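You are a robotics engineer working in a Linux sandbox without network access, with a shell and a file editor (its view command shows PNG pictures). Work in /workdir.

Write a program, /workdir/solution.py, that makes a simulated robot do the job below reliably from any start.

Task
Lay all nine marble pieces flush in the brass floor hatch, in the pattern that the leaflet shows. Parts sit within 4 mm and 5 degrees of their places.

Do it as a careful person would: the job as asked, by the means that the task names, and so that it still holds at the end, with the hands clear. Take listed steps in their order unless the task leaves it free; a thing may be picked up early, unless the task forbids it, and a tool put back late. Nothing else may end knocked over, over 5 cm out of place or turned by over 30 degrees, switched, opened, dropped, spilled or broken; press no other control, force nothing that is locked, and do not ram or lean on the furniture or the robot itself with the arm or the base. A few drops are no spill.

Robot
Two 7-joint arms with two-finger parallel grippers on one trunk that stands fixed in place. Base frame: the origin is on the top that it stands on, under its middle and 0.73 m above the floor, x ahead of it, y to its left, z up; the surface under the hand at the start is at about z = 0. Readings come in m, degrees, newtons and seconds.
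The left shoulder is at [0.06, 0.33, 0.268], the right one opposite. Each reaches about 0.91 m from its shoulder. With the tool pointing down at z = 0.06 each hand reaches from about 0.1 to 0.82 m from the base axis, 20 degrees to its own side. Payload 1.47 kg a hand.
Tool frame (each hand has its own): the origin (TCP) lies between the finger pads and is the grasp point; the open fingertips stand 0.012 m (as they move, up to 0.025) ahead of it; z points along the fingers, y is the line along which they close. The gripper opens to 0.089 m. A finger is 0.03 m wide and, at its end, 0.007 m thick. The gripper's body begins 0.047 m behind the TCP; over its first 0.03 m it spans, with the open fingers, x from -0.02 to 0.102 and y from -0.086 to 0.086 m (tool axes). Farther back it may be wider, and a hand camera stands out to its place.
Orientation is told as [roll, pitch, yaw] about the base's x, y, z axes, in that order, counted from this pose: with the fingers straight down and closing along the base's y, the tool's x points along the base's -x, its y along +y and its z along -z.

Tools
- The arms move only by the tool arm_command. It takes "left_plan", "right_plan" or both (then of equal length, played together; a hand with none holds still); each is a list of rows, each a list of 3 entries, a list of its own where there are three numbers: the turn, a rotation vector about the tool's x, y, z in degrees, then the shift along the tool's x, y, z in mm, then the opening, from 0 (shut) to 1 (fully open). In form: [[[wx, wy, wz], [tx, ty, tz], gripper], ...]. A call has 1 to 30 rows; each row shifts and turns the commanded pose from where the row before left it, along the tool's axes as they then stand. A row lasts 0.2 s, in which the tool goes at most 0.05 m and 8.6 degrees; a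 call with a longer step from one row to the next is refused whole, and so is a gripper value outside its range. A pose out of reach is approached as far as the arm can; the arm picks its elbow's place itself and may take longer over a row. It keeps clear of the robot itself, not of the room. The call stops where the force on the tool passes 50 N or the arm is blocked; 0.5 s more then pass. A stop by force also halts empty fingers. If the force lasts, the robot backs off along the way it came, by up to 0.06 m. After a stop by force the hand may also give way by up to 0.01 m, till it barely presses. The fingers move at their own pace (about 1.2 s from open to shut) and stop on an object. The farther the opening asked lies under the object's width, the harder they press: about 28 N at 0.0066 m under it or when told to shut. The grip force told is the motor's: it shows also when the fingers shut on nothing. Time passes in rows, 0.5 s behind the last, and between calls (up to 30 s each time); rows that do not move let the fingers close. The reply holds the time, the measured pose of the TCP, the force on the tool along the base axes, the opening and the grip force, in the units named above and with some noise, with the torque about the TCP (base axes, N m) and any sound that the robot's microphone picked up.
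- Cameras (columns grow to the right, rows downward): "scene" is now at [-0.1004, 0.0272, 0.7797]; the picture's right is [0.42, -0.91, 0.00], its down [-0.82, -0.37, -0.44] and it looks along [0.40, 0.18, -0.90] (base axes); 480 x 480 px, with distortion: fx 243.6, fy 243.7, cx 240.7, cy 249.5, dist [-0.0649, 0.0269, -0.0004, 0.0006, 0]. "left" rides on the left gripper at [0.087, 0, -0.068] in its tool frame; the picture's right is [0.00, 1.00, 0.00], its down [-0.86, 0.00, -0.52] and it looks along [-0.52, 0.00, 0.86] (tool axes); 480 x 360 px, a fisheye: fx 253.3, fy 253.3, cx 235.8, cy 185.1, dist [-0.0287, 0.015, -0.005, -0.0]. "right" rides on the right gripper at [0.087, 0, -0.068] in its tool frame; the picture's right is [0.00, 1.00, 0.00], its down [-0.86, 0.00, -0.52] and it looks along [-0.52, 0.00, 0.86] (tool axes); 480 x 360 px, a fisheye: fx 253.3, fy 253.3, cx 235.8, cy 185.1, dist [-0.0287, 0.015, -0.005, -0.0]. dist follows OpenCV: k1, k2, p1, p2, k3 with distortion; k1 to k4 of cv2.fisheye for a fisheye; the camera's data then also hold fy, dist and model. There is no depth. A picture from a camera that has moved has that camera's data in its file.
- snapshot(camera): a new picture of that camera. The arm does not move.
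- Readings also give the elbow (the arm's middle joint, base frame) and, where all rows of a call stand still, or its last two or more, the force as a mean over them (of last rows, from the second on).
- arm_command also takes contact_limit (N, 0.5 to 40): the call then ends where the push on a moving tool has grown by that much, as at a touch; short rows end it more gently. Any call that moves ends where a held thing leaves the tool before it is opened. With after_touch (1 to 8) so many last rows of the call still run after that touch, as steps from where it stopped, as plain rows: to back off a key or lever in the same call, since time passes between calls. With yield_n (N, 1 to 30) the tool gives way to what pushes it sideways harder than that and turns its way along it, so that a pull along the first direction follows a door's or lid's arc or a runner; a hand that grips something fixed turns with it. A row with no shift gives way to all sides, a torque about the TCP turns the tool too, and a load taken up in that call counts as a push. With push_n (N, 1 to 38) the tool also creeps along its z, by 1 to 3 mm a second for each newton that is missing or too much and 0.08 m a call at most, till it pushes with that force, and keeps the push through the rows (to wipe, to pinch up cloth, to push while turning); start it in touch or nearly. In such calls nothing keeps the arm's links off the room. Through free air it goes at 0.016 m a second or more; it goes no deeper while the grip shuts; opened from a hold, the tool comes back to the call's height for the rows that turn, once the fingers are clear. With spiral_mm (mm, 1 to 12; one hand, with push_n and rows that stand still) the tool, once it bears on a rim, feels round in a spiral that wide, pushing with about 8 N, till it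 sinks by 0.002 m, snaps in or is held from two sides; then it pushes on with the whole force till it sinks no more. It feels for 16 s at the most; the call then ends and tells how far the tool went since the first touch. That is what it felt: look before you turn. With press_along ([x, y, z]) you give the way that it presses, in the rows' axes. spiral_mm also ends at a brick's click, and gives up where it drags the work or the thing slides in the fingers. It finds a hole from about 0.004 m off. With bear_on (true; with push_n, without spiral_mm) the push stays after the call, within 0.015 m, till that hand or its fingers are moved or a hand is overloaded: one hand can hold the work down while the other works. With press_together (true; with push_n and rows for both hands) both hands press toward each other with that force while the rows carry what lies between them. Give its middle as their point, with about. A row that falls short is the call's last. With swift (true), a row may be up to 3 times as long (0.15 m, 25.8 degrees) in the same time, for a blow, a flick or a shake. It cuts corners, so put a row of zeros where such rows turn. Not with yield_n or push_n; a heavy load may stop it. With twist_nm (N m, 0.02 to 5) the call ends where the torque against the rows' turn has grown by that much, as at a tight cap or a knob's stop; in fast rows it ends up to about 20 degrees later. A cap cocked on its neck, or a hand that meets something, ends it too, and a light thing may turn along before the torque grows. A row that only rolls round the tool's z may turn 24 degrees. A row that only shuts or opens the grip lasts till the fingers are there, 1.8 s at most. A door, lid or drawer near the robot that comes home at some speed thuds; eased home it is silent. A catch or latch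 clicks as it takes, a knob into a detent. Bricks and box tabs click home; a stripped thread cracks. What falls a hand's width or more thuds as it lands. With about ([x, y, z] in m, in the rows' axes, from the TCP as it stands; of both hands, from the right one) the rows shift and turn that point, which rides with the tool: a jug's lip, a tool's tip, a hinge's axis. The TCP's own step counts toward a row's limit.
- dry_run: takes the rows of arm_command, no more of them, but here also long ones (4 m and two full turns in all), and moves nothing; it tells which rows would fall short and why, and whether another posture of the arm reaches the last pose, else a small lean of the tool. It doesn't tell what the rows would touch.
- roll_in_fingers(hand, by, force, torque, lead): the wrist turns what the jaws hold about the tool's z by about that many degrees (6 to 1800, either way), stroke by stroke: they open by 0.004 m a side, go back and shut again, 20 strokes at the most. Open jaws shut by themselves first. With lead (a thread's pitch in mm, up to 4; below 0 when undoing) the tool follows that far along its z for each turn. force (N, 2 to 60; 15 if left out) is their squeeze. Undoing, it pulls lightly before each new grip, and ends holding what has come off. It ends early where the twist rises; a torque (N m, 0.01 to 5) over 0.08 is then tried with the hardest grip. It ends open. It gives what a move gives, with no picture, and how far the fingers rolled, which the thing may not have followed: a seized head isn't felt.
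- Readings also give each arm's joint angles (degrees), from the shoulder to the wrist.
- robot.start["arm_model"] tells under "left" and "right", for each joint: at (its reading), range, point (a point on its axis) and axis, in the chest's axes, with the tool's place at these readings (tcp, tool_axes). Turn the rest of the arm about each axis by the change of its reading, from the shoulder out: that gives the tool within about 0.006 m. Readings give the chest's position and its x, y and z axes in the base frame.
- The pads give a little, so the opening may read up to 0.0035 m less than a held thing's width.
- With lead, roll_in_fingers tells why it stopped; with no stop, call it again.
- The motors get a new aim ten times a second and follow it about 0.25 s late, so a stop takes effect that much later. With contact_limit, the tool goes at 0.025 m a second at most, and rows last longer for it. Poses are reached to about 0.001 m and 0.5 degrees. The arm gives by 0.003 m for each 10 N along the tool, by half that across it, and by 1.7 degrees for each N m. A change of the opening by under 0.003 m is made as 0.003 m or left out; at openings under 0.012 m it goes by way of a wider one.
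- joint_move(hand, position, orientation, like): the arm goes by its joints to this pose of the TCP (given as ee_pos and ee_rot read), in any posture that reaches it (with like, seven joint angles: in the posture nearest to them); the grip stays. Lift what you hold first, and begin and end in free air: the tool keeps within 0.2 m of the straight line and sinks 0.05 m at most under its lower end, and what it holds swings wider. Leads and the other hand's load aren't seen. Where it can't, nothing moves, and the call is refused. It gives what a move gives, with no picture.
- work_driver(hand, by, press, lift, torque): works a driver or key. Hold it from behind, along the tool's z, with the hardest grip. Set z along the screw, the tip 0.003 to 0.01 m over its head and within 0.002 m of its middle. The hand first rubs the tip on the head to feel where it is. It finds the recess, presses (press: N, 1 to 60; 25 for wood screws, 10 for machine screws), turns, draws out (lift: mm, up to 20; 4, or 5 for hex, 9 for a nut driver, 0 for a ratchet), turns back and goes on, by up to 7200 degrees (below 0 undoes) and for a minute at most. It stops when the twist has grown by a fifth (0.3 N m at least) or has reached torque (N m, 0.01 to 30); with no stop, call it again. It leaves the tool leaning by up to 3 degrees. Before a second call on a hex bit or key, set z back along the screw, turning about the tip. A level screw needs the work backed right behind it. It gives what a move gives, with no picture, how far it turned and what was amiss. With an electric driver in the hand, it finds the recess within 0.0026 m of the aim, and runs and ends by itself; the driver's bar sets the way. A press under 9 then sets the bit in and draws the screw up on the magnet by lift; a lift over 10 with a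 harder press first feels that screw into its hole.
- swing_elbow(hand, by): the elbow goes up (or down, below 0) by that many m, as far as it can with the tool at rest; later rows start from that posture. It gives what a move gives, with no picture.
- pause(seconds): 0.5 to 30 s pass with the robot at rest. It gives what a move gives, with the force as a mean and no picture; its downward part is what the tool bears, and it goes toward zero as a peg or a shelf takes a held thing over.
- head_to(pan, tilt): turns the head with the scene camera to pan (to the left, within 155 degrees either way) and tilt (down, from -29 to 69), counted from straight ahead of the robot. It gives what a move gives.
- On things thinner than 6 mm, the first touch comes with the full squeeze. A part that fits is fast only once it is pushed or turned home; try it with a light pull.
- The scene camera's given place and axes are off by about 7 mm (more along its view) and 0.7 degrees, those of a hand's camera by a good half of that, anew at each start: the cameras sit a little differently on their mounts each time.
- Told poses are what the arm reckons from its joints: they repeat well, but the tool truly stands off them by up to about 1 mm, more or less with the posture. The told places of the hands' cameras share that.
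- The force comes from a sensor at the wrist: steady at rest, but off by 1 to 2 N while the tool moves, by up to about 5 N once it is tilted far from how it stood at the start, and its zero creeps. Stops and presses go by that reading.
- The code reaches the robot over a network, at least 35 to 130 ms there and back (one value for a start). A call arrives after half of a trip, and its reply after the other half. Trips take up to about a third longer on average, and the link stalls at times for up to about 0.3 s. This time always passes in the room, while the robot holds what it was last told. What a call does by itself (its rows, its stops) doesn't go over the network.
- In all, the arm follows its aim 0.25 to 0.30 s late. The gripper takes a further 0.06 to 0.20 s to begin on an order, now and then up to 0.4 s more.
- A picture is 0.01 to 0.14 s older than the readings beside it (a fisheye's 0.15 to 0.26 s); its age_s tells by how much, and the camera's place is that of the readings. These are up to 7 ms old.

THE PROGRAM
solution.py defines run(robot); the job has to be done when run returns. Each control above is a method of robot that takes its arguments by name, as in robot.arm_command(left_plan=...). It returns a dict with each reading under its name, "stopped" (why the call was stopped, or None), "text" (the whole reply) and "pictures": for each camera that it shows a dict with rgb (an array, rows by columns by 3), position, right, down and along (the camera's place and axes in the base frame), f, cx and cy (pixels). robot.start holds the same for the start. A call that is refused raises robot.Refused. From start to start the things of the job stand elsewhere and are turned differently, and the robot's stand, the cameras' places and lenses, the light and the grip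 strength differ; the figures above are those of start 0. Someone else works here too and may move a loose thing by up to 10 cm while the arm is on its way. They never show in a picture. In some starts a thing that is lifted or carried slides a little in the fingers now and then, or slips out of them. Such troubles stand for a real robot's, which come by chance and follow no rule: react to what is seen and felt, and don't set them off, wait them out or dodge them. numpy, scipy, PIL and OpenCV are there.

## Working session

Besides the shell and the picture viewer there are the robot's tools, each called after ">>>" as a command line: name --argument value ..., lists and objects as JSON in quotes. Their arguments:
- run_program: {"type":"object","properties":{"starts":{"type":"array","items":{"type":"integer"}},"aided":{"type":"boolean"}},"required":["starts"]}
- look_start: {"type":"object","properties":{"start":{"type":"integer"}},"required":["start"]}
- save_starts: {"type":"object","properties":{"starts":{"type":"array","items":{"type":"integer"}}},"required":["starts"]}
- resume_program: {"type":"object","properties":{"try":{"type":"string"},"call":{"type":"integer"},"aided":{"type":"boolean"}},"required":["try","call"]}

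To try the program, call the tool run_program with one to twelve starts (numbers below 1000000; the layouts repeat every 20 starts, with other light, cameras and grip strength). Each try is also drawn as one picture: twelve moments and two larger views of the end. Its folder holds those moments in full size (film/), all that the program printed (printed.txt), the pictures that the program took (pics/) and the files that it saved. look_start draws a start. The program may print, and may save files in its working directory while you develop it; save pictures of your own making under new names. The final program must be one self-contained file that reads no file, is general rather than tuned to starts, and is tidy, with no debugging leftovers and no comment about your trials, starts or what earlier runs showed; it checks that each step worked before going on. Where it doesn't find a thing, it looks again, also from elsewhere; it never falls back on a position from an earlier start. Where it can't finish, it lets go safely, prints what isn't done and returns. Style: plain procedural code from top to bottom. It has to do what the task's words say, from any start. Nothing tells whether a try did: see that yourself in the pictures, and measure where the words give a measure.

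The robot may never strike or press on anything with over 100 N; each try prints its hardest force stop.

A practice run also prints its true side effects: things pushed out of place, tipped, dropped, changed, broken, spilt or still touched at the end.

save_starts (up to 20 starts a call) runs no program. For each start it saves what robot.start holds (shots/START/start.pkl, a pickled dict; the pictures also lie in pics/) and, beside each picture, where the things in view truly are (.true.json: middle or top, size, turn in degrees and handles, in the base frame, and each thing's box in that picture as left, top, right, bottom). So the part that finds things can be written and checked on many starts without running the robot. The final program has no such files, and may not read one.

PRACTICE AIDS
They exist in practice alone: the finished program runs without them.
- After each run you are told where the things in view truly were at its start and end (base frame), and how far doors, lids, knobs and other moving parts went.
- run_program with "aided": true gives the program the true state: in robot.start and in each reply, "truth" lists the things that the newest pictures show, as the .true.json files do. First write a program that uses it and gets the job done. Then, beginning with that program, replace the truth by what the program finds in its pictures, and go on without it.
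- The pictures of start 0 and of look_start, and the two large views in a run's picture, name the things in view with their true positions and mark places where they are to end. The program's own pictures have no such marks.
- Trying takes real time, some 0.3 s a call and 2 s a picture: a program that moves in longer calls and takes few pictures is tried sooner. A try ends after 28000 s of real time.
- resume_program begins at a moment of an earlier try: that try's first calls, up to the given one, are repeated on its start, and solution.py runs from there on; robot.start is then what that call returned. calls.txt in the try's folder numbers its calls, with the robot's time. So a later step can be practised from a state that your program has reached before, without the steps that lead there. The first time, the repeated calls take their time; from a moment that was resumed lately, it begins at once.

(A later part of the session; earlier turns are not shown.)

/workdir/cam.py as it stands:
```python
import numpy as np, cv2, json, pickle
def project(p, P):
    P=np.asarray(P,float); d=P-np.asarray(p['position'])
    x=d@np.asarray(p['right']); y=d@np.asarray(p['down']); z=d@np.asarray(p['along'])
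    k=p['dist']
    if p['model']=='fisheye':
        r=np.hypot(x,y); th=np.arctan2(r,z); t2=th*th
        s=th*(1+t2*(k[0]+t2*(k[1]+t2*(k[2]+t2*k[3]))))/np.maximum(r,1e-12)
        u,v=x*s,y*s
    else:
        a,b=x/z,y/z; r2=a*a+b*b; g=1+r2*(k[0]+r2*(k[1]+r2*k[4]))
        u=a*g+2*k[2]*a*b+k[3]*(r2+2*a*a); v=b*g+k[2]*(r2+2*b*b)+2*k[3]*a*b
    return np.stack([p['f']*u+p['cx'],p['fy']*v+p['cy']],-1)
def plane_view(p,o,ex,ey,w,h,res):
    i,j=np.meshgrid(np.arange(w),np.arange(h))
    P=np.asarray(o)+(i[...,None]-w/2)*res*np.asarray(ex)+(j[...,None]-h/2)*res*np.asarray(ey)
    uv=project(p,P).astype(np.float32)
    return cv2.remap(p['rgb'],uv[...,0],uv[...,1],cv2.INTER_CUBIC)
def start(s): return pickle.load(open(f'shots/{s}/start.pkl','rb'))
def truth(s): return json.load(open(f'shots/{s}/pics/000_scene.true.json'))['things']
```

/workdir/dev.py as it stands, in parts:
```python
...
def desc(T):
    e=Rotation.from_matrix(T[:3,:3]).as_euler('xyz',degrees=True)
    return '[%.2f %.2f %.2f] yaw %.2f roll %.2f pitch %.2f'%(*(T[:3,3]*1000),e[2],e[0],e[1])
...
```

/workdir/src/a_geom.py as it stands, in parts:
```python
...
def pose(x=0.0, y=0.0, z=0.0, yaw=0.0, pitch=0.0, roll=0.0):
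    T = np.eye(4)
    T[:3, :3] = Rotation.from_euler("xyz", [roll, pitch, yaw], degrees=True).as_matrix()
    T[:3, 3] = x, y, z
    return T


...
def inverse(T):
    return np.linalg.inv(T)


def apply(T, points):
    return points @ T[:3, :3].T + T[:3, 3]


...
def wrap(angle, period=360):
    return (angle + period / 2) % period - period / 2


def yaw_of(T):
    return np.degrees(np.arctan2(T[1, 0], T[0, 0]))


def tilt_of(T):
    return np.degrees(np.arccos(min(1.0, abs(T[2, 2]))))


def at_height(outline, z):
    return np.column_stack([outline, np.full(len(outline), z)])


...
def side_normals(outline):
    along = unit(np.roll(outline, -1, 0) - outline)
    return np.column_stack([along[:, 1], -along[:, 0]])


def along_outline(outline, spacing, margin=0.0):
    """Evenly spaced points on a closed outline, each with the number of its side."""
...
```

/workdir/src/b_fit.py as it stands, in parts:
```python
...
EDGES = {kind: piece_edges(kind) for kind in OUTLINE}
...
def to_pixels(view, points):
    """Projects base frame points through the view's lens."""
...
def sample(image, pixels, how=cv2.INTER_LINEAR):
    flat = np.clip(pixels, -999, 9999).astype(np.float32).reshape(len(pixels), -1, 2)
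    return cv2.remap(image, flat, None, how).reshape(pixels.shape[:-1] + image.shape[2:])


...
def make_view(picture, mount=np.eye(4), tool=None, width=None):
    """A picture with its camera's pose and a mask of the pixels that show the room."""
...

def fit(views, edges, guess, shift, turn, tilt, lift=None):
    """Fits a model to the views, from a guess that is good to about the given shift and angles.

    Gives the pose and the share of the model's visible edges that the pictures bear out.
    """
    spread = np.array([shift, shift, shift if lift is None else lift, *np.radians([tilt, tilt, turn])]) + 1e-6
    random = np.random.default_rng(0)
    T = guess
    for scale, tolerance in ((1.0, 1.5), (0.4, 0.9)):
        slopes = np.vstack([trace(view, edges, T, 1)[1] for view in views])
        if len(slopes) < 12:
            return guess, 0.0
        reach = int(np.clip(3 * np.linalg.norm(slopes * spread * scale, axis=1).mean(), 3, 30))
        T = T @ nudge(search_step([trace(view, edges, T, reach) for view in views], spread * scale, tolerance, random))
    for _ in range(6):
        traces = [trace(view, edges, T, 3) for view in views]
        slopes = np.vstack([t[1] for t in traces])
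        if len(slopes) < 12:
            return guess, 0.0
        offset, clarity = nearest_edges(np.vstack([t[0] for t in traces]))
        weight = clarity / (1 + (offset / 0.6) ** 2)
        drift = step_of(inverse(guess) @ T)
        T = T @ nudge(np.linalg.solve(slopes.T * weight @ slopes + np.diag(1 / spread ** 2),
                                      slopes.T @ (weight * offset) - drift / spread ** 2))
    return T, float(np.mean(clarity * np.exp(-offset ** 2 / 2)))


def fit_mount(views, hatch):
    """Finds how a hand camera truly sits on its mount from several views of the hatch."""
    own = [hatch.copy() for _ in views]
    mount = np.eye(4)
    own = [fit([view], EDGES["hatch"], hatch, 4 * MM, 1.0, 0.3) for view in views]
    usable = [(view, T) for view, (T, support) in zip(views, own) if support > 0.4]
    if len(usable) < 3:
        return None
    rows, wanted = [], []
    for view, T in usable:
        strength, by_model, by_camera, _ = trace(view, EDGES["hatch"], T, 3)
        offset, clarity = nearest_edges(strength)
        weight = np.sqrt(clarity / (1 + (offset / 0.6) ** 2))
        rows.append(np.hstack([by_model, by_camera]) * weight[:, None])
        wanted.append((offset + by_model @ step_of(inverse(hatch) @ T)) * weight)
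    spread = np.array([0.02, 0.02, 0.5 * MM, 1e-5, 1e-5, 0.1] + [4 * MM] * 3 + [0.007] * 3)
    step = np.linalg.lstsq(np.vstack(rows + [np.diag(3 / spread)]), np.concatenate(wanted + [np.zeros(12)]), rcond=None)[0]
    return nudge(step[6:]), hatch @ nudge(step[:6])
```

View /workdir/v/a.png

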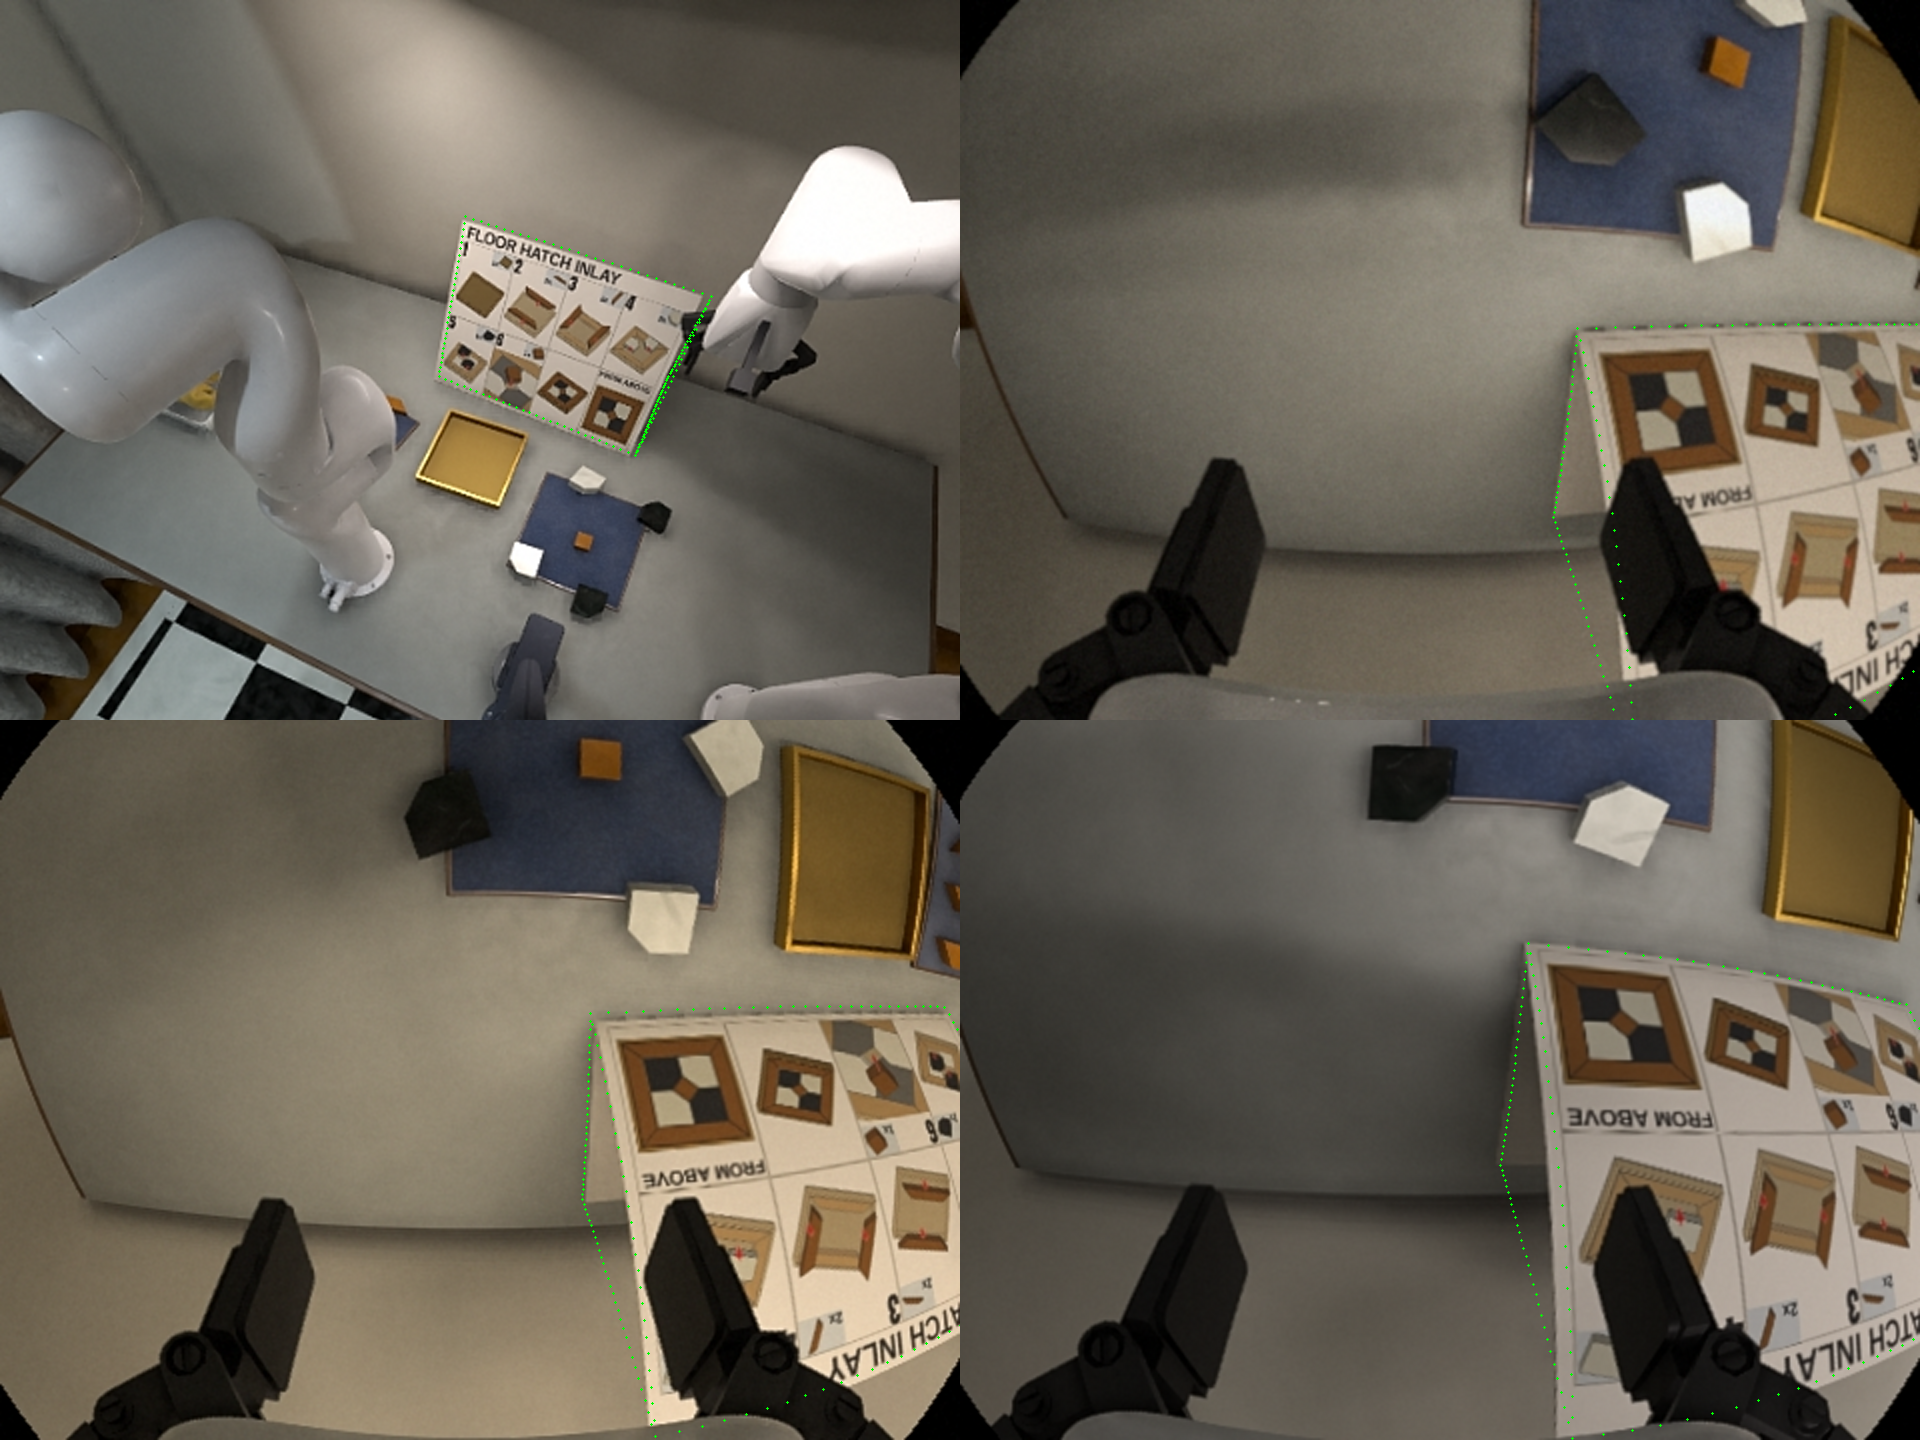

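```bash
cd /workdir; cat > src/c_find.py <<'E'


# ---------------------------------------------------------------- finding things

WORKSPACE = np.array([[0.0, -0.5], [0.64, 0.72]])
CELL = 2 * MM
LEAFLET = np.array([[0.0, 0.21, 0.0], [0.0, -0.21, 0.0], [0.135, -0.21, 0.265], [0.135, 0.21, 0.265]])


def likeness(kind, rgb):
    """A value that is higher by 1 or more on a thing of this kind than on what lies round it."""
    tone = np.sqrt(np.maximum(rgb, 0) + 10)
    if kind == "hatch":
        return (tone[..., 1] - tone[..., 2]) / 1.5
    if kind == "white":
        return tone.min(-1) / 1.3
    if kind == "black":
        return -tone.max(-1) / 1.3
    return (tone[..., 0] - tone[..., 1]) / 0.8


def probes(kind):
    """Pairs of points just inside and just outside the outline of a kind."""
    outline = RIM_OUTER * SQUARE if kind == "hatch" else OUTLINE[kind]
    spacing, gap = {"hatch": (20 * MM, 5 * MM), "strip": (10 * MM, 3 * MM)}.get(kind, (8 * MM, 3 * MM))
    points, sides = along_outline(outline, spacing, 5 * MM)
    normals = side_normals(outline)[sides]
    return at_height(points - gap * normals, 0.0), at_height(points + gap * normals, 0.0)


def contrast(view, kind, T):
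    """The share of a piece's outline along which the view shows the right step in colour."""
    inner, outer = (to_pixels(view, apply(T, p + [0, 0, THICK / 2]))[:, None] for p in probes(kind))
    seen = (sample(view["clear"], inner, cv2.INTER_NEAREST) & sample(view["clear"], outer, cv2.INTER_NEAREST)) > 0
    step = likeness(kind, sample(view["image"], inner)) - likeness(kind, sample(view["image"], outer))
    return float(np.mean(np.clip(step, -0.5, 1) * seen))


def candidates(view, kind, count, area=WORKSPACE):
    """The places in the area where the view, seen from above, looks most like the kind: (score, x, y, yaw)."""
    pad = 64
    xs, ys = (np.arange(low - pad * CELL, high + pad * CELL, CELL) for low, high in area.T)
    pixels = to_pixels(view, np.stack(np.broadcast_arrays(xs[:, None], ys, RIM_TOP), -1))
    seen = sample(view["clear"], pixels, cv2.INTER_NEAREST) > 0
    value = np.where(seen, likeness(kind, sample(view["image"], pixels)), np.nan).astype(np.float32)
    shape = (len(xs) - 2 * pad, len(ys) - 2 * pad)
    best, best_yaw = np.zeros(shape, np.float32), np.zeros(shape)
    period, step = {"hatch": (90, 3), "strip": (360, 4), "diamond": (90, 15)}.get(kind, (360, 10))
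    for yaw in range(0, period, step):
        inner, outer = (np.rint(apply(pose(yaw=yaw), p)[:, :2] / CELL).astype(int) + pad for p in probes(kind))
        score = np.zeros(shape, np.float32)
        for (a, b), (c, d) in zip(inner, outer):
            difference = value[a:a + shape[0], b:b + shape[1]] - value[c:c + shape[0], d:d + shape[1]]
            score += np.clip(cv2.patchNaNs(difference, 0.0), -0.5, 1)
        best_yaw[score > best] = yaw
        best = np.maximum(best, score)
    best = cv2.GaussianBlur(best / len(inner), (0, 0), 0.7)
    found = []
    for _ in range(count):
        i, j = np.unravel_index(np.argmax(best), shape)
        if best[i, j] > 0.45:
            found.append((float(best[i, j]), xs[i + pad], ys[j + pad], best_yaw[i, j]))
        cv2.circle(best, (int(j), int(i)), 14, 0, -1)
    return found


def find_hatch(view):
    """The pose of the middle of the hatch's rim, with its x axis as near to straight ahead as may be."""
    for score, x, y, yaw in candidates(view, "hatch", 1):
        if score > 0.6:
            return pose(x, y, RIM_TOP, wrap(yaw, 90))
    return None


def find_leaflet(view):
    """The pose of the middle of the leaflet's foot, from the pale sheet's outline round its drawings."""
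    along, up = np.linspace(0.05, 0.95, 9), LEAFLET[3] - LEAFLET[0]
    spots = [(u, v) for u in along for v in (0, 1)] + [(u, v) for u in (0, 1) for v in along]
    outward = np.array([[(u == 1) - 1.0 * (u == 0), (v == 1) - 1.0 * (v == 0)] for u, v in spots]) * [0.02, 0.03]
    inner, outer = (LEAFLET[0] + (np.array(spots) + sign * outward) @ [LEAFLET[1] - LEAFLET[0], up] for sign in (-0.6, 1))
    drawings = LEAFLET[0] + np.array([[u, v] for u in (0.14, 0.38, 0.62, 0.86) for v in (0.2, 0.62)]) @ [
        LEAFLET[1] - LEAFLET[0], up]
    tone = np.sqrt(view["image"] + 10)
    bright = tone.sum(2)
    warm = cv2.GaussianBlur(tone[..., 0] - tone[..., 2], (0, 0), 2)
    warm -= np.median(warm)
    feet = np.array([[x, y, 0] for x in np.arange(0.3, 0.75, 0.006) for y in np.arange(-0.3, 0.6, 0.008)])
    best = (0.45, None)
    for yaw in range(-36, 37, 3):
        spots_in, spots_out, spots_drawn = (to_pixels(view, feet[:, None] + apply(pose(yaw=yaw), p))
                                            for p in (inner, outer, drawings))
        score = 0.7 * np.clip((sample(bright, spots_in) - sample(bright, spots_out)) / 3, -0.5, 1).mean(1)
        score += 0.3 * np.clip(sample(warm, spots_drawn), 0, 1).mean(1)
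        if score.max() > best[0]:
            best = (score.max(), pose(*feet[np.argmax(score)], yaw))
    return best[1]


def level_pose(T, z):
    return pose(T[0, 3], T[1, 3], z, yaw_of(T))


def fit_piece(views, kind, guess, shift=3 * MM, any_way_round=False):
    """Fits a loose piece, which may lie flat or lean on something. Gives its pose and support."""
    turns = {"strip": (0, 180), "diamond": (0,)}.get(kind, (0, 90, 180, 270)) if any_way_round else (0,)
    leaning = [shift, shift, 3 * MM, 10, 4, 2] if kind == "strip" else [shift, shift, 3 * MM, 9, 9, 5]
    fits = [fit(views, EDGES[kind], guess @ pose(yaw=turn), leaning) for turn in turns]
    T, support = max(fits, key=lambda f: f[1])
    T, support = max((T, support), fit(views, EDGES[kind], T, leaning), key=lambda f: f[1])
    if tilt_of(T) < 9:
        flat, flat_support = fit(views, EDGES[kind], level_pose(T, T[2, 3]), [MM, MM, MM, 0, 0, 1])
        if flat_support > support - 0.04:
            return flat, max(support, flat_support)
    return T, support


def gap_between(a, b):
    """The width of the gap between two convex outlines; below 0 where they overlap."""
    def beyond(first, second):
        normals = side_normals(first)
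        return ((second @ normals.T).min(0) - (first * normals).sum(1)).max()
    return max(beyond(a, b), beyond(b, a))


def footprint(kind, T):
    outline = apply(T, at_height(OUTLINE[kind], 0.0))[:, :2]
    return outline if T[2, 2] > 0 else outline[::-1]


def find_pieces(views, kind, count, taken, area=WORKSPACE):
    """Up to count pieces of a kind, best first, that do not coincide with any of the taken (kind, pose)."""
    guesses = []
    for score, x, y, yaw in sorted((c for view in views for c in candidates(view, kind, count + 5, area)), reverse=True):
        guess = pose(x, y, RIM_TOP - THICK / 2, yaw)
        if not any(np.hypot(*(guess - other)[:2, 3]) < 8 * MM for other in guesses + [T for k, T in taken if k == kind]):
            guesses.append(guess)
    scored = []
    for guess in guesses[:2 * count + 4]:
        T, support = fit_piece(views, kind, guess, 4 * MM, any_way_round=True)
        colour = max(contrast(view, kind, T) for view in views)
        if support > 0.6 and colour > 0.55 and -2 * MM < T[2, 3] < 50 * MM:
            scored.append((support + colour, T))
    found = []
    for _, T in sorted(scored, key=lambda s: -s[0]):
        others = taken + [(kind, other) for other in found]
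        if all(gap_between(footprint(kind, T), footprint(k, other)) > -6 * MM or T[2, 3] > other[2, 3] + 7 * MM
               for k, other in others):
            found.append(T)
    return found[:count]
E
python3 - <<'E'
import re
s=open('/workdir/src/b_fit.py').read()
s=s.replace('''def fit(views, edges, guess, shift, turn, tilt, lift=None):
    """Fits a model to the views, from a guess that is good to about the given shift and angles.
''','''def fit(views, edges, guess, doubt):
    """Fits a model to the views, from a guess with that doubt along and about the model's three axes.
''').replace('''np.array([shift, shift, shift if lift is None else lift, *np.radians([tilt, tilt, turn])]) + 1e-6''','''np.concatenate([doubt[:3], np.radians(doubt[3:])]) + 1e-6''')
s=s.replace('''    own = [hatch.copy() for _ in views]
    mount = np.eye(4)
''','').replace('hatch, 4 * MM, 1.0, 0.3)','hatch, [4 * MM, 4 * MM, 4 * MM, 0.3, 0.3, 1])')
open('/workdir/src/b_fit.py','w').write(s)
E
cat > t3.py <<'E'
from dev import *
from cam import start,truth
for s in range(20):
    st=start(s); tr={t['name']:t for t in truth(s)}
    v=make_view(st['pictures']['scene']); t=time.time()
    c=candidates(v,'hatch',2); t1=time.time(); L=find_leaflet(v); t2=time.time()
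    h=tr['floor hatch']; l=tr['leaflet']; Lt=pose(l['centre'][0],l['centre'][1],0,l['yaw']+90)@pose(-0.0965)
    print(s,'hatch',[round(x[0],2) for x in c],np.round((np.array(c[0][1:3])-h['centre'][:2])*1000),wrap(c[0][3]-h['yaw'],90),'leaf',None if L is None else desc(inverse(Lt)@L),round(t1-t,1),round(t2-t1,1))
E
python3 t3.py
```

```text
0 hatch [0.97] [-16.   2.] 1.0 leaf [-6.82 7.40 0.00] yaw -1.00 roll 0.00 pitch 0.00 0.2 0.7
1 hatch [0.91, 0.51] [-6.  4.] 1.0 leaf [8.73 6.60 0.00] yaw 3.00 roll 0.00 pitch 0.00 0.2 0.7
2 hatch [0.93] [-9.  7.] 0.0 leaf [-2.90 1.40 0.00] yaw -0.00 roll 0.00 pitch 0.00 0.2 0.7
3 hatch [0.77] [1. 5.] 2.0 leaf [44.91 -4.52 0.00] yaw 4.00 roll 0.00 pitch 0.00 0.2 0.7
4 hatch [0.91, 0.48] [-6. -3.] 0.0 leaf [-2.73 1.81 0.00] yaw -0.00 roll 0.00 pitch 0.00 0.2 0.7
5 hatch [0.81, 0.53] [ 4. 10.] 0.0 leaf [29.27 11.18 0.00] yaw -1.00 roll 0.00 pitch 0.00 0.2 0.7
6 hatch [0.83, 0.49] [-2.  0.] 0.0 leaf [3.44 -2.38 0.00] yaw 2.00 roll 0.00 pitch 0.00 0.2 0.7
7 hatch [0.8, 0.48] [14. -3.] 0.0 leaf [18.64 -9.59 0.00] yaw 2.00 roll 0.00 pitch 0.00 0.2 0.7
8 hatch [0.89, 0.55] [-13.  -7.] 1.0 leaf [-5.50 -1.00 0.00] yaw 0.00 roll 0.00 pitch 0.00 0.2 0.6
9 hatch [0.88] [4. 8.] -1.0 leaf [12.37 6.53 0.00] yaw 1.00 roll 0.00 pitch 0.00 0.2 0.7
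10 hatch [0.94, 0.46] [9. 7.] 0.0 leaf [22.96 9.15 0.00] yaw -1.00 roll 0.00 pitch 0.00 0.2 0.6
11 hatch [0.89] [-3.  3.] 1.0 leaf [10.85 7.99 0.00] yaw -1.00 roll 0.00 pitch 0.00 0.2 0.6
12 hatch [0.86] [8. 0.] 0.0 leaf [22.42 -3.71 0.00] yaw 2.00 roll 0.00 pitch 0.00 0.2 0.7
13 hatch [0.79] [ 1. -6.] -1.0 leaf [16.63 -8.40 0.00] yaw 1.00 roll 0.00 pitch 0.00 0.2 0.7
14 hatch [0.93, 0.5] [-15.   1.] -1.0 leaf [-1.14 8.97 0.00] yaw -1.00 roll 0.00 pitch 0.00 0.2 0.7
15 hatch [0.84, 0.5] [-16.   3.] 0.0 leaf [2.33 2.22 0.00] yaw -2.00 roll 0.00 pitch 0.00 0.2 0.8
16 hatch [0.93] [ 9. -8.] -2.0 leaf [21.50 -15.00 0.00] yaw 3.00 roll 0.00 pitch 0.00 0.2 0.8
17 hatch [0.87, 0.47] [10. 12.] -1.0 leaf [22.89 8.15 0.00] yaw 2.00 roll 0.00 pitch 0.00 0.2 0.8
18 hatch [0.92, 0.52] [-1.  5.] 1.0 leaf [14.51 1.43 0.00] yaw 2.00 roll 0.00 pitch 0.00 0.2 0.7
19 hatch [0.94, 0.57] [10. 17.] 0.0 leaf [14.70 12.43 0.00] yaw 2.00 roll 0.00 pitch 0.00 0.2 0.7
```

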